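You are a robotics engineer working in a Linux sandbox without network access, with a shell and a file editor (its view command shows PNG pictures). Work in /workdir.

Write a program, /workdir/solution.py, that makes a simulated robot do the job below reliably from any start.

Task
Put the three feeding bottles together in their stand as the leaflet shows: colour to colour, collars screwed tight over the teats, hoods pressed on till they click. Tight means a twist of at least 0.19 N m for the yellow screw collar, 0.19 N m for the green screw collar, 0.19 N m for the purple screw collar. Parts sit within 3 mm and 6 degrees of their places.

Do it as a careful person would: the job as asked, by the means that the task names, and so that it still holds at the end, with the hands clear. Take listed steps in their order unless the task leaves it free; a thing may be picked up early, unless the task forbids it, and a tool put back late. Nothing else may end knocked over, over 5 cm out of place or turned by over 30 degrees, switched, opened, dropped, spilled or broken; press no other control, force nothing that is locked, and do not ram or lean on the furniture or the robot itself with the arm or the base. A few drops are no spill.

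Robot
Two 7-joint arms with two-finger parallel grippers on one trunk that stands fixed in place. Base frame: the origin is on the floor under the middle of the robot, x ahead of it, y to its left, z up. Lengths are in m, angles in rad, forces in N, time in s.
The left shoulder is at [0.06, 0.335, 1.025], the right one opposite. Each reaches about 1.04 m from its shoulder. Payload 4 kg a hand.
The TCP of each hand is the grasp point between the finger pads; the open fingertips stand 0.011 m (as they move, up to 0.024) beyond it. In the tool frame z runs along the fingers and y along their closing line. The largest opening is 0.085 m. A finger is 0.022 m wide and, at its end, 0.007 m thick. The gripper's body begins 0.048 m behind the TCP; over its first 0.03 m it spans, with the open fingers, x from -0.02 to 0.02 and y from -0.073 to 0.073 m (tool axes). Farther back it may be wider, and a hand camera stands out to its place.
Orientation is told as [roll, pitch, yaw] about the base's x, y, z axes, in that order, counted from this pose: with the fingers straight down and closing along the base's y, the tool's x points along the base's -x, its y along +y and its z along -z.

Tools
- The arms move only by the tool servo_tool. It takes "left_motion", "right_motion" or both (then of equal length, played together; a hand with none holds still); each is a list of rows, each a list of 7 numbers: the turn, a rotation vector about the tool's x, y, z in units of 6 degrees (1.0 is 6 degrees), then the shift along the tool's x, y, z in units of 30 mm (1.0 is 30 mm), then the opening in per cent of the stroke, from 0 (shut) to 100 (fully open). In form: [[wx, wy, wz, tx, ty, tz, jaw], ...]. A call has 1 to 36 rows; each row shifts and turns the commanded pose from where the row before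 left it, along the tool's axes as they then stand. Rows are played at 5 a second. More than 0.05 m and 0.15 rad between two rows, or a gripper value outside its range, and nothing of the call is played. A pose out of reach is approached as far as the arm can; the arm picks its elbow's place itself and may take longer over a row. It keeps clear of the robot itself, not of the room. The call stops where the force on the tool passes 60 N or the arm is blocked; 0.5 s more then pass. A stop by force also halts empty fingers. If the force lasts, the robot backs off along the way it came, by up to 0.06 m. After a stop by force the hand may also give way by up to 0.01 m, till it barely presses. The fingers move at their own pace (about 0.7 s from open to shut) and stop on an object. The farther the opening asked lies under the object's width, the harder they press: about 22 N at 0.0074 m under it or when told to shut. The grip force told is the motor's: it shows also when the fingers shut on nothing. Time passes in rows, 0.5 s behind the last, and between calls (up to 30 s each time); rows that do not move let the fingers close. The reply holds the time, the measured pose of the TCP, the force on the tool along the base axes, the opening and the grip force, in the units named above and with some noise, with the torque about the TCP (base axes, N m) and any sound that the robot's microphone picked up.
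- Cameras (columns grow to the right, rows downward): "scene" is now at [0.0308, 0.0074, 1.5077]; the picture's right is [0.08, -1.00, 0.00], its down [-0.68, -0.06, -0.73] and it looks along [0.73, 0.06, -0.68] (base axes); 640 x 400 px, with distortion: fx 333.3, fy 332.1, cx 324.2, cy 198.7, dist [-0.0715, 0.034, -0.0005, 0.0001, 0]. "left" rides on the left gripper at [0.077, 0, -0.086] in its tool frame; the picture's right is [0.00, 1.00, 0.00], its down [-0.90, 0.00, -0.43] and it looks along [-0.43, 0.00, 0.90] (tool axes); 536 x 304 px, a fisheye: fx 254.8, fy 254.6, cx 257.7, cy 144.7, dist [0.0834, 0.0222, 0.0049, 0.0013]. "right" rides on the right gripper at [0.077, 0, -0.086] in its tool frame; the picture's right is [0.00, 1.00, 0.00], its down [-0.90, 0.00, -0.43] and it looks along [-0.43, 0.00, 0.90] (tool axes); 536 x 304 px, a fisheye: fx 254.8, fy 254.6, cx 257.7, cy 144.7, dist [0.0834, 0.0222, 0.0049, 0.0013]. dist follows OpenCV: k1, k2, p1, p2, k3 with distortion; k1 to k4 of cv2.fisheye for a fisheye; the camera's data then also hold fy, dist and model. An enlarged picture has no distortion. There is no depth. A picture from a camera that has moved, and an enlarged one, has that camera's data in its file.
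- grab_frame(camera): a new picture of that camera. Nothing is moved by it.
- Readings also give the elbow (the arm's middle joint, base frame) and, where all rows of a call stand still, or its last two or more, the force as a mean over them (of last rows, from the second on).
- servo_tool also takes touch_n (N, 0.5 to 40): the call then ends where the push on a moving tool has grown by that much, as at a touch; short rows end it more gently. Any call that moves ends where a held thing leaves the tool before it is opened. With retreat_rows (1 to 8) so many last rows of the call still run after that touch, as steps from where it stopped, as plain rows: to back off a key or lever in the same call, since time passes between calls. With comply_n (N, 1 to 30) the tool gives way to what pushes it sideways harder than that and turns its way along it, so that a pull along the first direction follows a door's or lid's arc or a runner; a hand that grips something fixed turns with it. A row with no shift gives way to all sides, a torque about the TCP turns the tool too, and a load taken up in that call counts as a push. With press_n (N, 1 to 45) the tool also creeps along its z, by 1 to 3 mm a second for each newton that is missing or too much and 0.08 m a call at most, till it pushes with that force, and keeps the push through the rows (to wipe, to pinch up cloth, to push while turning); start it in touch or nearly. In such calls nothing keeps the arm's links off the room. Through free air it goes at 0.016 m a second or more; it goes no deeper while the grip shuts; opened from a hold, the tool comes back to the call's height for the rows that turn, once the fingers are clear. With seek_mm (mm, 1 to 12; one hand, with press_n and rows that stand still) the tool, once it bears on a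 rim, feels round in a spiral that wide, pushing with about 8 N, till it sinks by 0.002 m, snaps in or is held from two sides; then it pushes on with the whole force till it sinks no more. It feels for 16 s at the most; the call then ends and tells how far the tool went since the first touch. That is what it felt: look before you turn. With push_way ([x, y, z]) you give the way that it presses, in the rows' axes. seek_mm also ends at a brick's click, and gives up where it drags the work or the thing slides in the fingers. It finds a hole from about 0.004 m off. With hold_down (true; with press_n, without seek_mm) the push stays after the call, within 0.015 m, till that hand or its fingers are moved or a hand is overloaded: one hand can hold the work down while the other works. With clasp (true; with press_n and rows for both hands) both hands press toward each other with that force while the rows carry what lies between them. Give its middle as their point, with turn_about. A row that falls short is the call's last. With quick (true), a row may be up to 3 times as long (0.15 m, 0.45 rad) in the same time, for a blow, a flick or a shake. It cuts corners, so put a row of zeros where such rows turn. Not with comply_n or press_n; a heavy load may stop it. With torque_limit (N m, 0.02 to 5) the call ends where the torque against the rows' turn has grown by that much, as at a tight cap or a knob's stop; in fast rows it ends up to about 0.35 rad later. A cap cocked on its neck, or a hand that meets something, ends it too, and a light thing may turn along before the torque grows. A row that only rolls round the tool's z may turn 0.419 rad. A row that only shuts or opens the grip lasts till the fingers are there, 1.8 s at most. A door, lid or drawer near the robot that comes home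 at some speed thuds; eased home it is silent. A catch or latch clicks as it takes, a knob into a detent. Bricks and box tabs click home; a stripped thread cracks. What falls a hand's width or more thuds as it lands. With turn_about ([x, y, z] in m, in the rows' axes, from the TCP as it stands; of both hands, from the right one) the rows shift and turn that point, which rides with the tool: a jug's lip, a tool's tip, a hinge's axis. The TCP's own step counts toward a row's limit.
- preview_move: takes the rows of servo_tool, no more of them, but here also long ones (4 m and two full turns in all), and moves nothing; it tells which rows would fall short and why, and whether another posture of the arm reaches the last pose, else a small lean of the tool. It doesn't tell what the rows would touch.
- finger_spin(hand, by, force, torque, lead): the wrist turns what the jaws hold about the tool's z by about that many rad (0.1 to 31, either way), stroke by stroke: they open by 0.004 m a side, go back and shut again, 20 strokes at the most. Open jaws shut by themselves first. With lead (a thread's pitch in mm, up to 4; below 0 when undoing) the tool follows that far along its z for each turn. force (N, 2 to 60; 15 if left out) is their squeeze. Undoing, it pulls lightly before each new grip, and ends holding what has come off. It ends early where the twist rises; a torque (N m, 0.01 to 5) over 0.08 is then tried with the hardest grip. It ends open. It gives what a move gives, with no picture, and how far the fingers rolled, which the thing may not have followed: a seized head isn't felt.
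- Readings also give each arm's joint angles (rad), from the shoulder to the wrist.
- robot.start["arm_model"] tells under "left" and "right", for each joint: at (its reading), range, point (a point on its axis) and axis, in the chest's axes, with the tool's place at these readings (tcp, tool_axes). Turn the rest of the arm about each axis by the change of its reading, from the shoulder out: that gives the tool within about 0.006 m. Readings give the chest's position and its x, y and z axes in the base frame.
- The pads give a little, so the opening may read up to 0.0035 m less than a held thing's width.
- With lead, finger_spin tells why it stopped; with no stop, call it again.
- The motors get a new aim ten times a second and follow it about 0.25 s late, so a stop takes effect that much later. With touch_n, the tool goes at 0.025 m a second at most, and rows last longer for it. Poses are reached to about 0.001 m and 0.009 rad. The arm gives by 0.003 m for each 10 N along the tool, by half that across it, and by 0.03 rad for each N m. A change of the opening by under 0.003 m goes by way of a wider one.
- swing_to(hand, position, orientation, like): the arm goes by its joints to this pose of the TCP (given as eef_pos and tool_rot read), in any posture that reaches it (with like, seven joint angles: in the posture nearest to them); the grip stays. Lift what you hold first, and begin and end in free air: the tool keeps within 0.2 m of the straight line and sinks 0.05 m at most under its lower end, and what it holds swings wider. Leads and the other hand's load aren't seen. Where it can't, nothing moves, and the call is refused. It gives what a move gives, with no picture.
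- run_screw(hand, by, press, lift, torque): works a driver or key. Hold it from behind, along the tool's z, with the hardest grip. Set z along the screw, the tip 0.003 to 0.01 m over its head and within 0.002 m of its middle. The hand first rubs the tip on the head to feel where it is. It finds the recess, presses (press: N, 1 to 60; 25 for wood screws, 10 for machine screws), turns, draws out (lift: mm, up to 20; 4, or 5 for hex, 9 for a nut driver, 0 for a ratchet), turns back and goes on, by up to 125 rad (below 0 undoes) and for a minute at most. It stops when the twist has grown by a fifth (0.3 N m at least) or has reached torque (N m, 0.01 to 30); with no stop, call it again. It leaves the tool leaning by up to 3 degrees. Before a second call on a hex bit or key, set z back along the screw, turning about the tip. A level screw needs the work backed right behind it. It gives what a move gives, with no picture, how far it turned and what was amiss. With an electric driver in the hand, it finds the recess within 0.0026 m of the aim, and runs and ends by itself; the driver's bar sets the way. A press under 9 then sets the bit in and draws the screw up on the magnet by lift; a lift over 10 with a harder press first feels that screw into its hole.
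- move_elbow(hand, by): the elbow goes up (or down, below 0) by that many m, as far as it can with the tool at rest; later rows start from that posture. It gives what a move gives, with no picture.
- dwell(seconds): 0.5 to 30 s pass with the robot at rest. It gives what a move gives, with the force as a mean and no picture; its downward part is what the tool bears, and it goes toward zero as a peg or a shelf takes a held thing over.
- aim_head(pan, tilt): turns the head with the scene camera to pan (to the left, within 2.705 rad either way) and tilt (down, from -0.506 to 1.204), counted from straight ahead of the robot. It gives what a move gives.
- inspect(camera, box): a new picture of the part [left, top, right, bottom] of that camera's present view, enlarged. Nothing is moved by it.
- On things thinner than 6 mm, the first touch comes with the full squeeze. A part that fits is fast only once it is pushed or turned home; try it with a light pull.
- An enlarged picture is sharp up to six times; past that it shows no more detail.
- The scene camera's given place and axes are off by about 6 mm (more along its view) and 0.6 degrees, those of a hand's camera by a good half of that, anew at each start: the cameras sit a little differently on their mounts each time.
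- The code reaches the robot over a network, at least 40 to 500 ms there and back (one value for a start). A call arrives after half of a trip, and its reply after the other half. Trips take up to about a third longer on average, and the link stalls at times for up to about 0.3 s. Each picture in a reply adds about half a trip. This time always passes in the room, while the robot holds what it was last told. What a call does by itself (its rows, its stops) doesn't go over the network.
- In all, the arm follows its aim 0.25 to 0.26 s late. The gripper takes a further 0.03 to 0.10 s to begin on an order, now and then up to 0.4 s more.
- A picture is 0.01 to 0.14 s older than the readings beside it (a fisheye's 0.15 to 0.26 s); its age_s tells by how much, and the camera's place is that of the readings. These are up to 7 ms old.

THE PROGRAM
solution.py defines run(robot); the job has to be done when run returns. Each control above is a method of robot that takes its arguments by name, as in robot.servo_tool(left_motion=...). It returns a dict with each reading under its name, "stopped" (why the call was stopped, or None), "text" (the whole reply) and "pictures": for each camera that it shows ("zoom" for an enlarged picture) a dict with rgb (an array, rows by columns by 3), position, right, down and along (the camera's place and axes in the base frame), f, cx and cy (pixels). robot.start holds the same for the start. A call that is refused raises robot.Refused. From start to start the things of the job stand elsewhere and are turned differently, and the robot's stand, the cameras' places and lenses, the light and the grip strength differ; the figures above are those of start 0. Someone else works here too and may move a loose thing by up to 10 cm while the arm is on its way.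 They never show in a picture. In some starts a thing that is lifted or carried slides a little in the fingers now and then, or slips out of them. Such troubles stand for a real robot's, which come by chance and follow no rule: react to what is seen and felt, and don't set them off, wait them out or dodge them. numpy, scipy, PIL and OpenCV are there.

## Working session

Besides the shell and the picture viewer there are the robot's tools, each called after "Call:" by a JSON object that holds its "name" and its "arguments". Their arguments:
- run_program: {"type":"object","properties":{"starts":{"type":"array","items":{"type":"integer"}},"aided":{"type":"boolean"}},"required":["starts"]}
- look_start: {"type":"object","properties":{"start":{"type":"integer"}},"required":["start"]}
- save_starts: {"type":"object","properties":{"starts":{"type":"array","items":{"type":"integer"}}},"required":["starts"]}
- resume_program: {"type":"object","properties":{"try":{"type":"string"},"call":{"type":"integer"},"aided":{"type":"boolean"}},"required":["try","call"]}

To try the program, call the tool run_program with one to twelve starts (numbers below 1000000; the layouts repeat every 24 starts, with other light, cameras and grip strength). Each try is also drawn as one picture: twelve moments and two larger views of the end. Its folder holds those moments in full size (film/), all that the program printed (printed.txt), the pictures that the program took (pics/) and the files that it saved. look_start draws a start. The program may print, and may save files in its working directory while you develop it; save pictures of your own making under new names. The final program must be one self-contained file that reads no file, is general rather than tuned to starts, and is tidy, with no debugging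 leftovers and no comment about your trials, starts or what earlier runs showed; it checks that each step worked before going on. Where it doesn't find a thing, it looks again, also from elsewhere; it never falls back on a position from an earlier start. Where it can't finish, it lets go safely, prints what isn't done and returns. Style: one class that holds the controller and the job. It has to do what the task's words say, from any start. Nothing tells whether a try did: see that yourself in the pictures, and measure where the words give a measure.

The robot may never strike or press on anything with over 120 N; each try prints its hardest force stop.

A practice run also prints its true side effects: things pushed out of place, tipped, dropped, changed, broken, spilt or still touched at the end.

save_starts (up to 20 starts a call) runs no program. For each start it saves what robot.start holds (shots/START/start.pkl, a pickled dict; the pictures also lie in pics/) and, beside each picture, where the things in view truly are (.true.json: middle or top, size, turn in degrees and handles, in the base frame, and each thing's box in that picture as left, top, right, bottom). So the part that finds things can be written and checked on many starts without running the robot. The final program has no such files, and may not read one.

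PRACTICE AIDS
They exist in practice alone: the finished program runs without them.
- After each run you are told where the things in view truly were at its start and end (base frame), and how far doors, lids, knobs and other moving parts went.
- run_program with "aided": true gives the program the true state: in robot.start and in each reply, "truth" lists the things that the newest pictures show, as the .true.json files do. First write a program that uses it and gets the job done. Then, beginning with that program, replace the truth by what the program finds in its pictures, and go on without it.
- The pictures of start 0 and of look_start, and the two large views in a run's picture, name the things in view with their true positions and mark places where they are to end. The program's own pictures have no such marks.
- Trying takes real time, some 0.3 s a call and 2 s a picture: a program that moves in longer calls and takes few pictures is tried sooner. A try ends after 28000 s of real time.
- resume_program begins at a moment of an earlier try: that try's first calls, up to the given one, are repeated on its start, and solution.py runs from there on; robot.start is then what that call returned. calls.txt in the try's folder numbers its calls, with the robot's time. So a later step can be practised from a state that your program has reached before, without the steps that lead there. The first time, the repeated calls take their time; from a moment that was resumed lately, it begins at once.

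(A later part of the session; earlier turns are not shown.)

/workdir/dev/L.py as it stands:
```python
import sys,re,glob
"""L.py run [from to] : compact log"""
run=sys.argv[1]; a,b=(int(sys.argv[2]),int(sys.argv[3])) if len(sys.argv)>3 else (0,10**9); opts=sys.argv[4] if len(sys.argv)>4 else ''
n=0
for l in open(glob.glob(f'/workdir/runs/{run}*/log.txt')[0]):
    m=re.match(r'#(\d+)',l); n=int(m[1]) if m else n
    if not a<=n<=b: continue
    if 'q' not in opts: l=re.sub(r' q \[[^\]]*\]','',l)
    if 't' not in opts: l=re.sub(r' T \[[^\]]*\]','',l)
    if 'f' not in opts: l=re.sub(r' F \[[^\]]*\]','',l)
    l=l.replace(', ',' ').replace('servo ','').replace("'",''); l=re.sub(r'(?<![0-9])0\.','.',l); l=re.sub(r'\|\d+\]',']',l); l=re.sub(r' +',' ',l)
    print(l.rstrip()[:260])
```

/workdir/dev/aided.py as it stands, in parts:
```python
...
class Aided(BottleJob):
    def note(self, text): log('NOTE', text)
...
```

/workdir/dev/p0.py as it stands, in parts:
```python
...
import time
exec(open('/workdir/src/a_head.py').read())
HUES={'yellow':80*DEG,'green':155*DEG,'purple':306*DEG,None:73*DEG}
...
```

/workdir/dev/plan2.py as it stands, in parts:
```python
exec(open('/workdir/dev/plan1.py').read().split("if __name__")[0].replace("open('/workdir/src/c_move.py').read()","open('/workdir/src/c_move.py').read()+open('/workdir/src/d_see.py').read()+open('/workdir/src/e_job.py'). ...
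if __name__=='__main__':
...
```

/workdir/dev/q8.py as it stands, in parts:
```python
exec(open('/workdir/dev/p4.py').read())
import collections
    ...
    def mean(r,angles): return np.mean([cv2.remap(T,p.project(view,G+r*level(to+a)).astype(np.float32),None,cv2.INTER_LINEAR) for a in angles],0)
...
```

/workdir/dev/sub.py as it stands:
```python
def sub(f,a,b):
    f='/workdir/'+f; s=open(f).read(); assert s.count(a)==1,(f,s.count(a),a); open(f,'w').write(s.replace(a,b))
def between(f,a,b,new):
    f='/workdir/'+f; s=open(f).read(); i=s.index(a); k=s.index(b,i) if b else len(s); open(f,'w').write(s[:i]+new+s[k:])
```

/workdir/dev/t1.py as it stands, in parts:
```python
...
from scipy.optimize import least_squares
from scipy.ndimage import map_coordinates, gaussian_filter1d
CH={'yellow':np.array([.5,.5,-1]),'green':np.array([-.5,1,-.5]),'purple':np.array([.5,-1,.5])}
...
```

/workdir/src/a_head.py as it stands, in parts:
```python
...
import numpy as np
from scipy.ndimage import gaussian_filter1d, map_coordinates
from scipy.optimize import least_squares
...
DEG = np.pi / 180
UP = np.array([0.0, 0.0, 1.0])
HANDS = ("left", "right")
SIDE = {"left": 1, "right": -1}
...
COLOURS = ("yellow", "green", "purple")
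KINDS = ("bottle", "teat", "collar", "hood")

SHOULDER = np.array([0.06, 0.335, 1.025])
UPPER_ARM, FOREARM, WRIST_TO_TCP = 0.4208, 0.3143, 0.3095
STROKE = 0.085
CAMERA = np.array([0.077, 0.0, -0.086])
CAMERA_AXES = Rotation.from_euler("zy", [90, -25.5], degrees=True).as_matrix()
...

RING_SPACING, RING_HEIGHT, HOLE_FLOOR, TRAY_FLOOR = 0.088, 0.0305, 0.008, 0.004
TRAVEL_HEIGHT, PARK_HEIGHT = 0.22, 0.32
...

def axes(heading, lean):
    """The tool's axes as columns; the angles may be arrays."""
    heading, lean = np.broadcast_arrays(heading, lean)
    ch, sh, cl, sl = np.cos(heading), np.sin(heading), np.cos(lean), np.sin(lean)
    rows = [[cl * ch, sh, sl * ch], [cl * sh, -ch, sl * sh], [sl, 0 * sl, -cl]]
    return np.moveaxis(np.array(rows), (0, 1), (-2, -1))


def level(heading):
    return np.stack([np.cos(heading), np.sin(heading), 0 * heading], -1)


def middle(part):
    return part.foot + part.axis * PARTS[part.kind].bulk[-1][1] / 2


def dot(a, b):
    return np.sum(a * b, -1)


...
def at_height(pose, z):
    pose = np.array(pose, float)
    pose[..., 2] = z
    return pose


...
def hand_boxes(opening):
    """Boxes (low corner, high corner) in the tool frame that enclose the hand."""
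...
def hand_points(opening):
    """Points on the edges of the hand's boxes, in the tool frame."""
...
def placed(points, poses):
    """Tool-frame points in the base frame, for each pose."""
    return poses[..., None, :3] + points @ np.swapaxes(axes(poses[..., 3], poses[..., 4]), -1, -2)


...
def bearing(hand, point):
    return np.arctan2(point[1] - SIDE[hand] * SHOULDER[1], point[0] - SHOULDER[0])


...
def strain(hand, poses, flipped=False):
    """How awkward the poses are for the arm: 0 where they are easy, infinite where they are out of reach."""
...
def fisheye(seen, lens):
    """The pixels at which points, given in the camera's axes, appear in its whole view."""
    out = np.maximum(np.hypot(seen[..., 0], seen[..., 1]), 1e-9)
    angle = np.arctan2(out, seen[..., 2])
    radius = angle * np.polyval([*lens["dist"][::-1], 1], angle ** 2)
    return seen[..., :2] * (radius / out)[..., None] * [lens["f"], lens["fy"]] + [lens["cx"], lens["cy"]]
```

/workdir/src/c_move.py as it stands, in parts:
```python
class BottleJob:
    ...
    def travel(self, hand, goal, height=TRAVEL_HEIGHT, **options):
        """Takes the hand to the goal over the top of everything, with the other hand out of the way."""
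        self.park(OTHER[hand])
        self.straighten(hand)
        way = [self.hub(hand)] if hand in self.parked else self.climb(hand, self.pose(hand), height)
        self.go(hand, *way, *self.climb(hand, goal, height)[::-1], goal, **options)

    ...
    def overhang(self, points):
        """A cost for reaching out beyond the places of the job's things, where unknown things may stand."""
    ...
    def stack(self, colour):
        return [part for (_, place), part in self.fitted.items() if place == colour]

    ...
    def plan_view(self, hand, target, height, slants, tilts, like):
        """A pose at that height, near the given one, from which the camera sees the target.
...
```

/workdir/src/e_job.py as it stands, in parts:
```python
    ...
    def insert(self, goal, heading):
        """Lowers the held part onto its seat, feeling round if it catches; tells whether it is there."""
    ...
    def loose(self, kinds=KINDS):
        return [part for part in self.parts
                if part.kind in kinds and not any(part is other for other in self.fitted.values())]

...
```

```bash
cd /workdir && cp -r src old/src_aided && python3 - <<'EOF'
import sys; sys.path.insert(0,'/workdir/dev')
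from sub import *
A='src/a_head.py'
sub(A,"from scipy.ndimage import gaussian_filter1d, map_coordinates","from scipy.ndimage import map_coordinates")
sub(A,'KINDS = ("bottle", "teat", "collar", "hood")\n','''KINDS = ("bottle", "teat", "collar", "hood")
HUES = {"yellow": 80 * DEG, "green": 155 * DEG, "purple": 306 * DEG, None: 73 * DEG}
''')
between(A,"RING_SPACING, RING_HEIGHT","def axes(",'''COUNTER_GUESS = 0.9
RING_SPACING, RING_HEIGHT, HOLE_FLOOR, TRAY_FLOOR, TRAY_RIM = 0.088, 0.0305, 0.008, 0.004, 0.012
TRAVEL_HEIGHT, PARK_HEIGHT = 0.22, 0.32
LEANS = np.arange(0, 49, 6) * DEG
THREAD_PITCH, COLLAR_HOME = 0.003, 0.0955
TWIST_AIM, TWIST_ENOUGH = 0.27, 0.215

# bulk: (radius, top) of cylinders that enclose the part; width and opening: of the fingers when shut on it and
# when approaching; pads: the heights between which they hold it; seat: its foot over the bottle's when set on;
# entry: how far over its seat the fit gets close; patch: (radius, height) of a circle that has the part's colour.
PARTS = {
    "bottle": SimpleNamespace(bulk=[(0.028, 0.092), (0.022, 0.108)], width=0.056, opening=0.074,
                              pads=(0.054, 0.082), seat=0.0, entry=0.0225, patch=(0.028, 0.070)),
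    "teat": SimpleNamespace(bulk=[(0.021, 0.007), (0.016, 0.028), (0.007, 0.044)], width=0.032, opening=0.050,
                            pads=(0.0085, 0.019), seat=0.104, entry=0.004, patch=(0.009, 0.014)),
    "collar": SimpleNamespace(bulk=[(0.028, 0.021)], width=0.056, opening=0.068,
                              pads=(0.002, 0.013), seat=0.0995, entry=0.012, patch=(0.021, 0.019)),
    "hood": SimpleNamespace(bulk=[(0.028, 0.036), (0.018, 0.046)], width=0.056, opening=0.070,
                            pads=(0.005, 0.019), seat=0.109, entry=0.008, patch=(0.014, 0.024)),
}

# Half sections of the round things: radius and height in mm, and how that corner shows in a picture.
SMOOTH, CREASE, CLEAR = range(3)
SECTIONS = {
    "ring": [(36.3, 0, CLEAR), (30.55, 0, CLEAR)],
    "bottle": [(0, 0, SMOOTH), (28, 0, SMOOTH), (28.3, 63.8, CREASE), (28.3, 76.8, CREASE), (26.5, 84.5, SMOOTH),
               (20.5, 93, SMOOTH), (21.8, 98, CREASE), (21.5, 106, CLEAR), (20.5, 108, SMOOTH), (18.5, 108, CLEAR),
               (18.5, 91, SMOOTH), (24, 80, SMOOTH), (0, 80, SMOOTH)],
    "teat": [(0, 0, SMOOTH), (17, 0, SMOOTH), (17, 4, SMOOTH), (20.7, 4, SMOOTH), (20.9, 6.4, CREASE),
             (16.5, 7, SMOOTH), (16.3, 10, CREASE), (16.2, 18.2, SMOOTH), (14.1, 23.7, SMOOTH), (8, 30, SMOOTH),
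             (5.7, 34, SMOOTH), (5.7, 38, SMOOTH), (6.4, 41.2, SMOOTH), (4, 44.2, CREASE), (0, 44.2, SMOOTH)],
    "collar": [(22, 0, SMOOTH), (27.9, 0, SMOOTH), (27.6, 14, CREASE), (25, 14, SMOOTH), (24.9, 19.3, CREASE),
               (23.5, 21, CREASE), (17, 21, CREASE), (17, 16, SMOOTH), (22, 16, SMOOTH)],
    "hood": [(0, 0, SMOOTH), (28.2, 0, CLEAR), (28.1, 17.5, SMOOTH), (25.1, 33.2, SMOOTH), (22, 37.5, SMOOTH),
             (18, 41, SMOOTH), (13, 43.5, SMOOTH), (8, 45, SMOOTH), (0, 46, SMOOTH)],
}

# The rounds of a match: how much the edges are blurred, how many guesses are kept and how many each one begets.
MATCH_ROUNDS = ((0.0012, 24, 20), (0.0008, 24, 20), (0.0006, 12, 20), (0.0004, 6, 30), (0.0002, 2, 60),
                (0.0001, 1, 100), (0.00005, 1, 100))
FAIR_MATCH, GOOD_MATCH = 0.24, 0.36


''')
sub(A,'''def middle(part):
    return part.foot + part.axis * PARTS[part.kind].bulk[-1][1] / 2
''','''def tallness(kind):
    return max(height for _, height, _ in SECTIONS[kind]) / 1000


def middle(part):
    return part.foot + part.axis * tallness(part.kind) / 2


def tilt(part):
    return np.arccos(np.clip(part.axis[2], -1, 1))


def apart(a, b):
    """The level distance between two points."""
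    return np.linalg.norm((a - b)[..., :2], axis=-1)


def unit(vectors):
    return vectors / np.maximum(np.linalg.norm(vectors, axis=-1, keepdims=True), 1e-12)
''')
open('/workdir/'+A,'a').write('''

def chroma(rgb, colour):
    """How strongly white-balanced pixels have this colour's hue, and how far they are off it."""
    red, green, blue = np.moveaxis(np.log(rgb + 0.04), -1, 0)
    a, b, hue = red - green, (red + green) / 2 - blue, HUES[colour]
    return a * np.cos(hue) + b * np.sin(hue), b * np.cos(hue) - a * np.sin(hue)


def tint(rgb, colour):
    """How much the pixels look like this colour; the teats, which have none, are a pale yellow."""
    strength, off = chroma(rgb, colour)
    like = strength - 1.5 * np.abs(off)
    return np.nan_to_num(like if colour else np.minimum(like, 0.75 - 1.5 * like)).astype(np.float32)


def look_up(image, pixels, outside=0.0):
    """The image's values at these pixels (column, row)."""
    flat = pixels.reshape(-1, pixels.shape[-2], 2).astype(np.float32)
    values = cv2.remap(image, flat, None, cv2.INTER_LINEAR, borderValue=(outside,) * 3)
    return values.reshape(*pixels.shape[:-1], *image.shape[2:])


def edge_field(rgb):
    """The picture's sharp edges, all about equally strong, as the cosine and sine of twice their normal's angle."""
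    mix = np.array([[1 / 3, 1 / 3, 1 / 3], [1, -1, 0], [0.6, 0.6, -1.2]], np.float32)
    down, right = np.gradient(cv2.GaussianBlur(np.sqrt(rgb + 0.02) @ mix.T, (0, 0), 1.0), axis=(0, 1))
    slope = np.sqrt(np.sum(right ** 2 + down ** 2, -1)) + 1e-6
    ridge = np.maximum(slope - cv2.GaussianBlur(slope, (0, 0), 2.5), 0)
    weight = ridge / (cv2.dilate(ridge, np.ones((5, 5))) + 0.003) / slope ** 2
    return np.stack([np.sum(right ** 2 - down ** 2, -1), 2 * dot(right, down)], -1) * weight[..., None]


def outline(kind, foot, axis, eye):
    """Points on the edges that an eye sees of a round thing, and the directions of these edges."""
    corners, shows = np.array(SECTIONS[kind])[:, :2] / 1000, np.array(SECTIONS[kind])[:, 2]
    eye_up = (eye - foot) @ axis
    toward = unit(eye - foot - eye_up * axis + 1e-9 * level(0.3))
    eye_out = (eye - foot) @ toward
    sides = np.roll(corners, -1, 0) - corners
    normals = unit(sides[:, ::-1] * [1, -1])
    edges = []
    for k, (radius, height) in enumerate(corners):
        angles = np.linspace(0, 2 * np.pi, int(radius / 0.0003), endpoint=False)
        before, after = normals[[k - 1, k]] @ [eye_out * np.cos(angles) - radius, eye_up - height + 0 * angles] > 0
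        convex = normals[k - 1] @ sides[k] < 0
        angles = angles[[(before != after) & convex, before | after, angles >= 0][int(shows[k])]]
        edges += [(radius * out + height * UP, np.cross(UP, out), shows[k] == CLEAR) for out in level(angles)]
        grazing = normals[k] @ [radius, height - eye_up] / max(normals[k, 0] * eye_out, 1e-9)
        if abs(grazing) < 1 and normals[k, 0] > 0:
            count = int(np.linalg.norm(sides[k]) / 0.002) + 1
            for out, part in product(level(np.arccos(grazing) * np.array([1, -1])), (np.arange(count) + 0.5) / count):
                side = sides[k, 0] * out + sides[k, 1] * UP
                edges.append((radius * out + height * UP + part * side, unit(side), False))
    points, directions, clear = map(np.array, zip(*edges))
    solid = cv2.fillPoly(np.zeros((480, 160), np.uint8), [np.round(corners * 4000).astype(np.int32)], 1)
    rays = points[:, None] + unit([eye_out, 0, eye_up] - points)[:, None] * np.arange(0.001, 0.1, 0.001)[:, None]
    inside = map_coordinates(cv2.erode(solid, np.ones((5, 5))), [rays[..., 2] * 4000, apart(rays, 0) * 4000], order=0)
    seen = clear | ~inside.any(1)
    frame = np.array([toward, np.cross(axis, toward), axis])
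    return foot + points[seen] @ frame, directions[seen] @ frame


def freedom(shifts, turns=()):
    """The ways in which a thing may be out of place, each by its likely size: rows of shift and rotation vector."""
    return np.array([[*shift, 0, 0, 0] for shift in shifts] + [[0, 0, 0, *turn] for turn in turns])


def stand_rings(x, y, z, heading):
    return np.array([x, y, z]) + np.outer([-1, 0, 1], RING_SPACING * level(heading))
''')
open('/workdir/src/d_see.py','w').write('''
    # ---------------------------------------------------------------- pictures

    def picture(self, hand, centre=None, radius=0.0):
        """A picture from the hand's camera: the whole view, or enlarged round a ball in the room."""
        tcp, tool = self.frame(hand)
        if centre is None:
            lens = self.robot.grab_frame(camera=hand)["pictures"][hand]
        else:
            whole = self.robot.start["pictures"][hand]
            seen = ((centre - tcp) @ tool - CAMERA) @ CAMERA_AXES
            half = max(whole["f"] * np.arcsin(min(radius / np.linalg.norm(seen), 0.6)), 30)
            size, margin = np.array(whole["rgb"].shape[1::-1]), np.array([half, min(half, 100)])
            spot = np.clip(fisheye(seen, whole), margin, size - margin)
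            box = [*np.maximum(spot - half, 0), *np.minimum(spot + half, size)]
            lens = self.robot.inspect(camera=hand, box=[int(edge) for edge in box])["pictures"]["zoom"]
        turn = Rotation.from_matrix(np.array([lens["right"], lens["down"], lens["along"]]).T)
        return SimpleNamespace(hand=hand, lens=lens, whole=centre is None, turn=turn, tcp=tcp, tool=tool, edges=None,
                               opening=self.state[hand + "_opening"], rgb=np.float32(lens["rgb"] / self.white[hand]))

    def eye(self, view):
        return view.lens["position"] + view.turn.apply(self.mount[view.hand][:3])

    def project(self, view, points):
        lens, turn = view.lens, view.turn * Rotation.from_rotvec(self.mount[view.hand][3:])
        seen = (points - self.eye(view)) @ turn.as_matrix()
        if view.whole:
            return fisheye(seen, lens)
        return seen[..., :2] / np.maximum(seen[..., 2:], 1e-6) * lens["f"] + [lens["cx"], lens["cy"]]

    def behind_fingers(self, view, points):
        start, end = (points - view.tcp) @ view.tool, (self.eye(view) - view.tcp) @ view.tool
        rays = start[:, None] + (end - start)[:, None] * np.arange(0, 0.9, 0.02)[:, None]
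        return np.any([((rays > low - 0.0005) & (rays < high + 0.0005)).all(-1).any(-1)
                       for low, high in hand_boxes(view.opening)[:9]], 0)

    def match(self, view, thing, free, rounds=MATCH_ROUNDS, floor=0.0):
        """Moves a round thing, in the ways that are free, until its edges above the floor lie on the picture's.

        Returns the moved thing, with a score between 0 and 1 for how well they do.
        """
        if view.edges is None:
            view.edges = edge_field(view.rgb)
        eye, pivot, random = self.eye(view), middle(thing), np.random.default_rng(0)
        scale = view.lens["f"] / np.linalg.norm(pivot - eye)

        def motion(guesses):
            turn = Rotation.from_rotvec(guesses @ free[:, 3:]).as_matrix()
            return pivot + guesses @ free[:, :3] - turn @ pivot, turn

        def pixels(guesses):
            shift, turn = motion(guesses)
            return self.project(view, shift[:, None] + points @ np.swapaxes(turn, 1, 2))

        def scores(guesses):
            return dot(look_up(field, pixels(guesses)), doubled).mean(1)

        def merits(guesses):
            fit = scores(guesses)
            return fit / max(fit.max(), 1e-3) - 0.004 * dot(guesses, guesses)

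        guesses = np.zeros((1, len(free)))
        for blur, keep, brood in rounds:
            shift, turn = motion(guesses[0])
            points, directions = outline(thing.kind, shift + turn @ thing.foot, turn @ thing.axis, eye)
            seen = np.flatnonzero((points[:, 2] > floor) & ~self.behind_fingers(view, points))[::1 + (blur > 0.0005)]
            if len(seen) < 15:
                return SimpleNamespace(**{**vars(thing), "score": 0.0})
            along = unit(self.project(view, points + 1e-4 * directions) - self.project(view, points))[seen]
            doubled = np.column_stack([along[:, 1] ** 2 - along[:, 0] ** 2, -2 * along[:, 0] * along[:, 1]])
            points, field = (points[seen] - shift) @ turn, cv2.GaussianBlur(view.edges, (0, 0), blur * scale)
            # A step's size is such that it moves the edges by about their blur.
            moves = dot(pixels(guesses[0] + 0.1 * np.eye(len(free))) - pixels(guesses[:1]), along[:, ::-1] * [1, -1])
            stiffness = moves @ moves.T / len(points) / (0.1 * scale * blur) ** 2 + np.eye(len(free))
            step = np.linalg.cholesky(np.linalg.inv(stiffness))
            if len(guesses) < keep:
                scattered = random.normal(0, 1.3, (120 * keep, len(free)))
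                for guess in scattered[np.argsort(-merits(scattered))[:400]]:
                    if len(guesses) < keep and dot((guesses - guess) @ stiffness, guesses - guess).min() > 1.5:
                        guesses = np.vstack([guesses, guess])
            for size in (0.7, 0.4):
                young = guesses[:, None] + random.normal(0, size, (len(guesses), brood, len(free))) @ step.T
                young[:, 0] = guesses
                merit = merits(young.reshape(-1, len(free))).reshape(len(guesses), brood)
                guesses = young[np.arange(len(young)), merit.argmax(1)][np.argsort(-merit.max(1))[:keep]]
        shift, turn = motion(guesses[0])
        found = dict(foot=shift + turn @ thing.foot, axis=turn @ thing.axis, score=scores(guesses[:1])[0])
        return SimpleNamespace(**{**vars(thing), **found})

    def has_colour(self, view, part):
        """Whether the picture shows the part's own colour where the part is taken to be."""
        radius, height = PARTS[part.kind].patch
        sight = self.eye(view) - part.foot
        toward = unit(sight - (sight @ part.axis) * part.axis)
        arc = np.outer(np.cos(np.linspace(-1, 1, 21)), toward) + np.outer(np.sin(np.linspace(-1, 1, 21)),
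                                                                          np.cross(part.axis, toward))
        rgb = look_up(view.rgb, self.project(view, part.foot + height * part.axis + radius * arc))
        strength, off = np.median(chroma(rgb, part.colour), 1)
        self.note(f"colour {part.kind} {part.colour} strength {strength:.2f} off {off / max(strength, .01):.2f}")
        if part.colour is None:
            return 0.12 < strength < 0.6 and abs(off) < 0.3 * strength
        if part.kind == "bottle":
            return strength > 0.08 and abs(off) < 0.5 * strength
        return strength > 0.25 and abs(off) < (0.14 if part.colour == "yellow" else 0.35) * strength

    def map_of(self, view, height, spacing):
        """A grid of points at that height over the counter, and their colours in the picture."""
        x, y = np.meshgrid(np.arange(0.30, 1.0, spacing), np.arange(-0.66, 0.90, spacing), indexing="ij")
        points = np.stack([x, y, self.table + height + 0 * x], -1)
        return points, look_up(view.rgb, self.project(view, points), np.nan)

    def balance(self, hand):
        """Takes the counter's colour as this camera's white."""
        rgb = self.map_of(self.picture(hand), 0.0, 0.01)[1][14:54].reshape(-1, 3)
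        rgb = rgb[np.isfinite(rgb[:, 0])]
        self.white[hand] = self.white[hand] * np.median(rgb[rgb.sum(1) > np.median(rgb.sum(1))], 0)

    # ------------------------------------------------------------------- stand

    def spot_stand(self, view):
        """Looks in a whole view for a row of three rings in the three colours; tells whether it is there."""
        spacing = 0.0025
        points, rgb = self.map_of(view, RING_HEIGHT, spacing)
        radii = np.hypot(*np.mgrid[-20:21, -20:21]) * spacing
        bands = [(radii >= inner) & (radii <= outer) for inner, outer in ((0.030, 0.037), (0, 0.024), (0.042, 0.048))]
        kernel = sum(sign * band / band.sum() for sign, band in zip((1, -1, -1), bands))
        maps = [cv2.dilate(cv2.filter2D(np.clip(tint(rgb, colour), 0, 0.25), -1, kernel), np.ones((3, 3)))
                for colour in COLOURS]
        cells, headings = np.argwhere(maps[1] >= 0.5 * maps[1].max())[:2000], np.arange(0, 360, 2) * DEG
        ahead = level(headings)[:, :2] * RING_SPACING / spacing
        rings = np.array([look_up(ring, (cells[:, None] + side * ahead)[..., ::-1]) for ring, side in zip(maps, (-1, 0, 1))])
        merit = rings.min(0) + 0.1 * rings.sum(0)
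        if not merit.size or merit.max() < 0.08:
            return False
        i, k = np.unravel_index(merit.argmax(), merit.shape)
        self.rings = dict(zip(COLOURS, stand_rings(*points[tuple(cells[i])], headings[k])))
        return True

    def match_ring(self, view, colour, within):
        ring = SimpleNamespace(kind="ring", foot=self.rings[colour], axis=UP)
        return self.match(view, ring, freedom(np.diag([within, within, 0.003])))

    def calibration_poses(self, hand):
        """Poses from which the camera sees the stand from several sides and in several parts of its view."""
        stand, poses = self.rings[COLOURS[1]], []
        turn, lean = np.array(list(product(np.arange(-20, 21, 10), np.arange(-16, 21, 4)))).T
        for bear, tip, back, aside in ((-70, 28, 12, 0.04), (-20, 42, 12, -0.06), (10, 12, 22, 0.06), (70, 28, 12, -0.04)):
            heading = bearing(hand, stand) + (bear + turn) * DEG
            tool = axes(heading, (tip + lean) * DEG)
            sight = tool @ [-np.sin(back * DEG), 0, np.cos(back * DEG)]
            tcp = stand + aside * tool[..., 1] - tool @ CAMERA
            tcp += sight * ((self.table + TRAVEL_HEIGHT - tcp[:, 2]) / sight[:, 2])[:, None]
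            options = np.column_stack([tcp, heading, (tip + lean) * DEG])
            cost = strain(hand, options) + (turn / 15) ** 2 + (lean / 8) ** 2
            cost += self.overhang(placed(hand_points(STROKE)[::3], options))
            if cost.min() < 40:
                poses.append(options[cost.argmin()])
        return poses

    def sight_rings(self, hand):
        """Pictures of the stand from several sides, each with the pixels of the rings' centres."""
        sightings = []
        for pose in self.calibration_poses(hand):
            self.travel(hand, pose, rest=4)
            view = self.picture(hand, self.rings[COLOURS[1]], 0.14)
            rings = [self.match_ring(view, colour, 0.005) for colour in COLOURS]
            sightings += [(view, k, self.project(view, ring.foot)) for k, ring in enumerate(rings) if ring.score > GOOD_MATCH]
            self.note(f"rings {[round(float(ring.score), 2) for ring in rings]}")
        return sightings

    def calibrate(self, hand, sightings, doubt):
        """Finds how the camera sits on the hand and where the stand is; returns the counter's height."""
        row = self.rings[COLOURS[-1]] - self.rings[COLOURS[0]]
        start = np.r_[np.zeros(6), self.rings[COLOURS[1]][:2], self.table + RING_HEIGHT, np.arctan2(row[1], row[0])]
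        doubts = np.r_[[0.003] * 3, [0.008] * 3, 1, 1, doubt, 1]

        def misses(guess):
            self.mount[hand], rings = guess[:6], stand_rings(*guess[6:])
            return np.concatenate([(self.project(view, rings[k]) - pixel) / 0.15 for view, k, pixel in sightings]
                                  + [(guess - start) / doubts])

        best = least_squares(misses, start, loss="soft_l1", x_scale=1e-3).x
        self.note(f"calibrated {hand} {best * 1e3} median miss {np.median(np.abs(misses(best))):.2f}")
        if np.median(np.abs(misses(best))) > 5:
            raise RuntimeError(f"the {hand} camera's pictures of the stand do not agree")
        self.rings = dict(zip(COLOURS, stand_rings(*best[6:])))
        return best[8] - RING_HEIGHT

    def find_stand(self, hand):
        """Looks for the stand from one place after another; what is fitted has gone along with it."""
        for pose in self.survey_poses(hand) + self.survey_poses(hand, again=True):
            self.travel(hand, pose, rest=2)
            if not self.fitted:
                self.balance(hand)
            if self.spot_stand(self.picture(hand)):
                for (_, colour), part in self.fitted.items():
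                    part.foot[:2] = self.rings[colour][:2]
                return
        raise RuntimeError("the stand is nowhere to be seen")

    # ------------------------------------------------------------------- parts

    def missing(self):
        """The kinds and colours of the parts whose place is not known."""
        wanted = [(kind, None if kind == "teat" else colour) for kind in KINDS for colour in COLOURS]
        for part in self.parts:
            wanted.remove((part.kind, part.colour))
        return wanted

    def candidates(self, view, kind, colour):
        """Places on the counter at which the whole view has the colour that such a part would have, best first."""
        (radius, height), spacing = PARTS[kind].patch, 0.003
        points, rgb = self.map_of(view, height + TRAY_FLOOR / 2, spacing)
        full = {"bottle": 0.1, "teat": 0.2}.get(kind, 0.3)
        like = np.clip(tint(rgb, colour) / full, 0, 1)
        toward = self.eye(view) - points
        toward = np.float32(unit(toward[..., 1::-1]))
        cells = np.float32(np.moveaxis(np.indices(like.shape)[::-1], 0, -1))

        def around(radius, arc):
            turns = [np.float32([[np.cos(a), np.sin(a)], [-np.sin(a), np.cos(a)]]) for a in np.linspace(-arc, arc, 9)]
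            return np.mean([look_up(like, cells + toward @ turn * (radius / spacing)) for turn in turns], 0)

        # A bottle's band shows on its near side only.
        arc = 1.0 if kind == "bottle" else 2.8
        merit = around(radius, arc) - around(PARTS[kind].bulk[0][0] + 0.01, arc)
        if kind == "bottle":
            merit -= around(radius / 2, 2.8)
        merit = cv2.GaussianBlur(merit, (0, 0), 1.0)
        peaks = (merit == cv2.dilate(merit, np.ones((19, 19)))) & (merit > 0.45)
        return points[peaks][np.argsort(-merit[peaks])] - height * UP

    def recognise(self, hand, kind, colour, foot):
        """Looks closely at a place; returns the part of this colour that stands there, if any."""
        guess = SimpleNamespace(kind=kind, colour=colour, foot=foot, axis=UP, rims=[])
        view = self.picture(hand, middle(guess), tallness(kind) / 2 + 0.04)
        rivals = ("collar", "hood") if kind in ("collar", "hood") else (kind,)
        free = freedom(np.diag([0.006, 0.006, 0.002]))
        part = max((self.match(view, SimpleNamespace(**{**vars(guess), "kind": rival}), free) for rival in rivals),
                   key=lambda part: part.score)
        self.note(f"recognise {kind} {colour} {foot} -> {part.kind} {part.foot} score {part.score:.2f}")
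        if part.score > GOOD_MATCH and self.has_colour(view, part):
            part.foot[2] = max(part.foot[2], self.table)
            return part
        return None

    def scan(self, hand, near=None):
        """Looks for the missing parts in the hand's view, and for any that has newly come near the given place."""
        view = self.picture(hand)
        wanted = self.missing() if near is None else self.missing() + [(part.kind, part.colour) for part in self.loose()]
        for kind, colour in dict.fromkeys(wanted):
            for foot in self.candidates(view, kind, colour)[:8]:
                lacking = (kind, colour) in self.missing()
                known = [(part.foot, 0.03) for part in self.parts] + [(ring, 0.055) for ring in self.rings.values()]
                if any(apart(foot, place) < room for place, room in known) or apart(foot, self.eye(view)) > 0.3:
                    continue
                if lacking or (near is not None and apart(foot, near) < 0.15):
                    self.enter(self.recognise(hand, kind, colour, foot))

    def enter(self, part):
        """Notes a part that was found, in place of the nearest loose one like it if there would be too many."""
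        if part is None or any(apart(part.foot, other.foot) < 0.02 for other in self.parts):
            return
        if (part.kind, part.colour) not in self.missing():
            alike = [other for other in self.loose([part.kind]) if other.colour == part.colour]
            if not alike:
                return
            self.forget(min(alike, key=lambda other: apart(other.foot, part.foot)))
        self.note(f"FOUND {part.kind} {part.colour} {part.foot}")
        self.parts.append(part)

    def forget(self, part):
        self.parts = [other for other in self.parts if other is not part]
        self.fitted = {place: other for place, other in self.fitted.items() if other is not part}
        self.last_seen = part.foot.copy()

    def survey_poses(self, hand, again=False):
        """Poses from which the camera sees this hand's side of the counter, or sees it in another way."""
        views = {"left": [(0.53, 0.04, 0, 34), (0.50, 0.22, 0, 14), (0.59, 0.40, 0, 30), (0.45, 0.56, 10, 20)],
                 "right": [(0.52, 0.02, 0, 34), (0.50, -0.17, 0, 16), (0.59, -0.36, 0, 30)]}[hand]
        if again:
            views = [(x, SIDE[hand] * y, SIDE[hand] * heading, lean) for x, y, heading, lean in (
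                (0.62, 0.14, -20, 36), (0.40, 0.08, -25, 25), (0.64, 0.30, 0, 40), (0.42, 0.36, 0, 22), (0.55, 0.50, 10, 36))]
        return [np.array([x, y, self.table + PARK_HEIGHT, heading * DEG, lean * DEG]) for x, y, heading, lean in views]

    def sweep(self, hand, poses):
        for pose in poses:
            if self.missing():
                self.travel(hand, pose, rest=2)
                self.scan(hand)

    def survey(self):
        """Finds the stand, sets both cameras right by it, measures the counter's height and finds the parts."""
        sightings, heights = {}, []
        for hand in HANDS[::-1]:
            self.find_stand(hand)
            sightings[hand] = self.sight_rings(hand)
            if len(sightings[hand]) < 6:
                raise RuntimeError(f"the {hand} camera does not see the stand well enough")
            heights.append(self.calibrate(hand, sightings[hand], 0.02))
            self.table = np.mean(heights)
            for each in sightings:
                self.calibrate(each, sightings[each], 1e-5)
            self.sweep(hand, self.survey_poses(hand))

    def search(self):
        """Looks for the missing parts: first where one was last seen, then all over the counter."""
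        if self.missing() and self.last_seen is not None:
            hand = min(HANDS, key=lambda hand: (hand in self.parked) * 0.2 - SIDE[hand] * self.last_seen[1])
            for slants, turn in (((18, 30), 0), ((0, 15), 1), ((18, 34), -1)):
                like = np.array([0, 0, 0, bearing(hand, self.last_seen) + turn, 20 * DEG])
                target = at_height(self.last_seen, self.table)
                self.sweep(hand, [self.plan_view(hand, target, PARK_HEIGHT - 0.04, slants, (15, 30), like)[0]])
        for again, hand in product((True, False), HANDS):
            self.sweep(hand, self.survey_poses(hand, again))
        self.last_seen = None

    def locate(self, hand, part, within=0.004, depth=0.002, lean=0.0):
        """Measures where exactly a part is that should be about where it was; tells whether it is there."""
        view = self.picture(hand, middle(part), tallness(part.kind) / 2 + 0.035)
        in_stand = any(part is other for other in self.fitted.values())
        free = freedom(np.diag([within, within, depth]), lean * np.eye(3)[:2] if lean else ())
        found = self.match(view, part, free, floor=self.table + RING_HEIGHT if in_stand else 0.0)
        self.note(f"LOCATE {part.kind} {part.colour} {found.foot} moved {(found.foot - part.foot) * 1e3} tilt {tilt(found) / DEG:.1f} score {found.score:.2f}", found)
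        if found.score < FAIR_MATCH:
            return False
        part.foot, part.axis = found.foot, found.axis
        part.foot[2] = max(part.foot[2], self.table)
        return True

    def locate_ring(self, hand, colour):
        ring = self.match_ring(self.picture(hand, self.rings[colour], 0.07), colour, 0.004)
        self.note(f"RING {colour} {ring.foot} moved {(ring.foot - self.rings[colour]) * 1e3} score {ring.score:.2f}")
        if ring.score > FAIR_MATCH:
            self.rings[colour] = at_height(ring.foot, self.table + RING_HEIGHT)
        return ring.score > FAIR_MATCH

    def held_part(self):
        """The held part where it is now."""
        tcp, tool = self.frame(self.held.hand)
        return SimpleNamespace(kind=self.held.part.kind, foot=tcp + tool @ self.held.foot, axis=tool @ self.held.axis)

    def check_grip(self):
        """Measures how the held part sits in the fingers, in which it may have slid."""
        held, part = self.held, self.held_part()
        view = self.picture(held.hand, middle(part), tallness(part.kind) / 2 + 0.03)
        ahead, across, along = view.tool.T
        free = freedom([0.004 * ahead, 0.0005 * across, 0.004 * along],
                       [5 * DEG * across, 3 * DEG * np.cross(across, part.axis)])
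        still, slid = self.match(view, part, free[:3] * 0.2), self.match(view, part, free)
        found = slid if slid.score > 1.15 * still.score else still
        self.note(f"GRIP {part.kind} moved {(found.foot - part.foot) @ view.tool * 1e3} turned {np.cross(part.axis, found.axis) @ view.tool / DEG} scores {still.score:.2f} {slid.score:.2f}", found)
        if found.score > FAIR_MATCH:
            held.foot, held.axis = (found.foot - view.tcp) @ view.tool, found.axis @ view.tool
''')
EOF
grep -h "snap\|heard" runs/019_start3/log.txt runs/019_start4/log.txt | sed 's/.*}//; s/.*\] *\[/[/' | sort | uniq -c | sort -rn | head; python3 dev/L.py 019_start3 478 492 f; python3 dev/L.py 019_start3 300 345 tf | cut -c1-170 | tail -32
```

```text
      3  stopped in row 10 (right hand): the force on the tool changed by as much as was asked; the ['heard: snap']
      2 ['heard: snap']
      1  stopped in row 10 (left hand): the force on the tool changed by as much as was asked; the  ['heard: snap']
#478 inspect {camera: left box: [199 0 312 112]}
LOCATE collar green [.561 .138 1.0035] [. . .] tilt 0 yaw 8.0
#479 inspect {camera: left box: [139 84 376 304]}
GRIP hood [ .8 -.2 -.1] tilt 3 expected 2.7
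#480 [887.5] l n=2 [.5577 .1431 1.1204] h-31.4 l17.8 r-.2 F [.5 .7 -.2] o .0558 g 26.6
#481 [891.1] l n=5 [.5574 .1382 1.075] h-31.3 l18.1 r-.1 F [-.5 .1 .3] o .0558 g 26.6 {touch_n: 4}
#482 inspect {camera: left box: [139 84 376 304]}
GRIP hood [.6 .4 .2] tilt 0 expected .2
#483 [892.6] l n=3 [.5568 .1402 1.0601] h-31.3 l18.2 r-.1 F [-.3 -.7 .3] o .0558 g 26.7 {touch_n: 4}
#484 [893.6] l n=2 [.5569 .1403 1.0558] h-31.3 l18.1 r-.1 F [.3 -.4 .4] o .0558 g 26.9 {touch_n: 4}
#485 [896.3] l n=10 [.5559 .1411 1.0454] h-31.3 l18.1 r-.1 F [-1.1 .5 -.4] o .0558 g 26.6 {touch_n: 3} stopped in row 10 (left hand): the force on the tool changed by as much as was asked; the [heard: snap]
#486 inspect {camera: left box: [139 84 376 304]}
GRIP hood [-.5 -.3 .3] tilt 0 expected .2
#487 [897.4] l n=1 [.556 .1414 1.0466] h-31.3 l18.1 r-.1 F [.3 .3 -.2] o .0709 g .1
#488 [898.8] l n=4 [.5563 .1411 1.0757] h-31.3 l18.1 r-.1 F [.3 -.5 .1] o .0709 g .0
#489 [899.8] l n=2 [.556 .1412 1.1192] h-31.5 l18.0 r.5 F [-.6 -.4 .2] o .0709 g .1
#490 [901.4] l n=5 [.5082 .1713 1.1207] h-31.4 l20.1 r-.2 F [-.7 -.6 .4] o .0709 g .1
#491 inspect {camera: left box: [179 15 338 174]}
LOCATE hood green [.56 .139 1.017] [-.1947 .453 -.41 ] tilt 0 yaw -69.0
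NOTE FIT purple hood right cost 2.0 pick [ .583 -.2249 .9318 -.496 .5236] put [.5574 .0482 1.0448 .6565 .5236]
#492 [906.0] l n=13 [.3393 .6296 1.2232] h30.2 l.1 r.2 F [1.1 -.5 .3] o .0709 g .1
#318 [547.5] l n=1 [.5593 .2284 1.0217] h-61.9 l-.0 r-.2 F [-.2 .1 -.2] T [-.01 -.03 .0] o .0679 g .0
#319 [551.0] l n=14 [.5592 .2278 1.023] h38.0 l-.3 r-.1 F [.0 .2 .1] T [.01 .0 .0] o .0679 g .1
#320 [551.9] l n=2 [.5609 .228 1.024] h37.9 l-.3 r-.1 F [-.3 -1.0 .4] T [.02 -.01 .0] o .0679 g .0 {touch_n: 4}
#321 [553.6] l n=1 [.5608 .2284 1.0241] h37.9 l-.3 r-.2 F [-.3 .4 -.9] T [.04 .02 -.01] o .0548 g 26.9
#322 [557.0] l n=14 [.5601 .2276 1.0234] h-61.8 l.0 r-.2 F [-1.7 -1.4 3.9] T [.01 .07 .04] o .0548 g 26.8 {torque_limit: .15}
#323 [558.4] l n=1 [.5601 .2276 1.0233] h-61.7 l.0 r-.2 F [.5 -1.2 .1] T [.0 .0 .05] o .0684 g .0
#324 [561.8] l n=14 [.5594 .2291 1.0224] h37.9 l-.2 r.3 F [-.1 .2 .1] T [.01 -.01 .04] o .0678 g .1
#325 [562.8] l n=2 [.5608 .2283 1.0236] h37.7 l-.2 r.3 F [.2 .2 .6] T [-.01 .0 -.02] o .0686 g .1 {touch_n: 4}
#326 [564.3] l n=1 [.5607 .2284 1.0238] h37.8 l-.1 r.0 F [-.1 3.1 1.1] T [.06 .02 -.06] o .056 g 26.3
#327 [565.9] l n=14 [.5607 .2277 1.0238] h12.8 l.1 r-.1 F [.0 1.6 -1.1] T [.05 .01 -.15] o .056 g 27.0 {torque_limit: .15} stopped in row 5 (left hand): the torque grew b
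#328 [567.1] l n=3 [.5599 .2277 1.0238] h10.5 l.1 r-.1 F [.2 .1 -.1] T [.01 -.02 .25] o .056 g 26.4
NOTE stroke 5 twist [.25]
#329 [568.3] l n=3 [.56 .2278 1.0237] h7.6 l.0 r.1 F [1.7 -.4 -.6] T [.03 -.01 .22] o .056 g 26.5
NOTE stroke 5 twist [.22]
#330 [569.5] l n=3 [.5599 .2279 1.0237] h4.7 l-.0 r.2 F [.6 -3.7 3.8] T [.0 .04 .29] o .056 g 26.6
#331 [570.5] l n=2 [.5599 .2279 1.0237] h4.7 l-.0 r.2 F [1.5 -3.1 2.6] T [.03 .05 .31] o .056 g 26.7
#332 [571.4] l n=2 [.5599 .228 1.0236] h4.7 l.1 r.2 F [1.0 -2.9 2.6] T [.0 .03 .25] o .056 g 26.7
#333 [572.4] l n=2 [.5599 .228 1.0236] h4.6 l.1 r.2 F [.4 -2.9 2.6] T [.01 .04 .28] o .056 g 26.8
#334 [573.4] l n=2 [.5599 .228 1.0236] h4.6 l.1 r.2 F [1.3 -3.0 3.7] T [-.01 .06 .24] o .056 g 26.4
NOTE stroke 5 twist [.29 .31 .25 .28 .24]
#335 [574.8] l n=1 [.5599 .2281 1.0235] h4.8 l.1 r.1 F [.4 .3 .1] T [.01 -.02 -.02] o .0679 g .1
#336 [576.2] l n=4 [.5582 .2278 1.0529] h4.3 l.1 r.1 F [-.5 -.3 .9] T [.04 .0 .01] o .0679 g .1
#337 [579.8] l n=14 [.3432 .6281 1.2207] h29.8 l-.4 r-.3 F [.1 .7 -.3] T [.0 .07 -.01] o .0679 g .0
#338 inspect {camera: right box: [126 0 387 256]}
LOCATE collar yellow [.56 .228 1.0035] [. . .] tilt 0 yaw -84.0
#339 [580.9] r n=1 [.5508 .2298 .9715] h-12.2 l78.2 r-.3 F [-1.3 .7 -.2] T [.0 -.01 .02] o .0747 g .1
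#340 [583.5] r n=10 [.4844 .2426 1.1799] h-11.9 l77.8 r.1 F [.4 1.7 .7] T [.02 .0 -.05] o .0747 g .2
#341 [587.6] r n=12 [.6196 -.2482 1.1911] h11.9 l76.4 r-.2 F [-.8 -.7 -.1] T [-.03 .0 .01] o .0747 g .1
#342 [594.4] swing r n=0 [.4799 -.3301 1.1999] h-.1 l5.2 r.2 F [.8 .7 -.2] T [-.01 .01 .0] o .0747 g .0 {position: [.48 -.33 1.2] orientation: [.0 .087 3.142] like: [.013
#343 [596.8] r n=9 [.3412 -.6279 1.2226] h-30.0 l-.1 r-.4 F [.6 -.5 .1] T [-.01 .05 .0] o .0747 g .1
#344 [600.9] r n=8 [.4787 -.3325 1.1946] h-.0 l4.8 r.3 F [-.7 -.1 -1.0] T [.01 .03 .01] o .0747 g .0
#345 [608.4] swing r n=0 [.6194 -.25 1.19] h11.7 l75.8 r.1 F [-.4 -.1 -.2] T [-.01 .04 .01] o .0747 g .1 {position: [.62 -.25 1.19] orientation: [.0 1.326 -2.932] like: [
```

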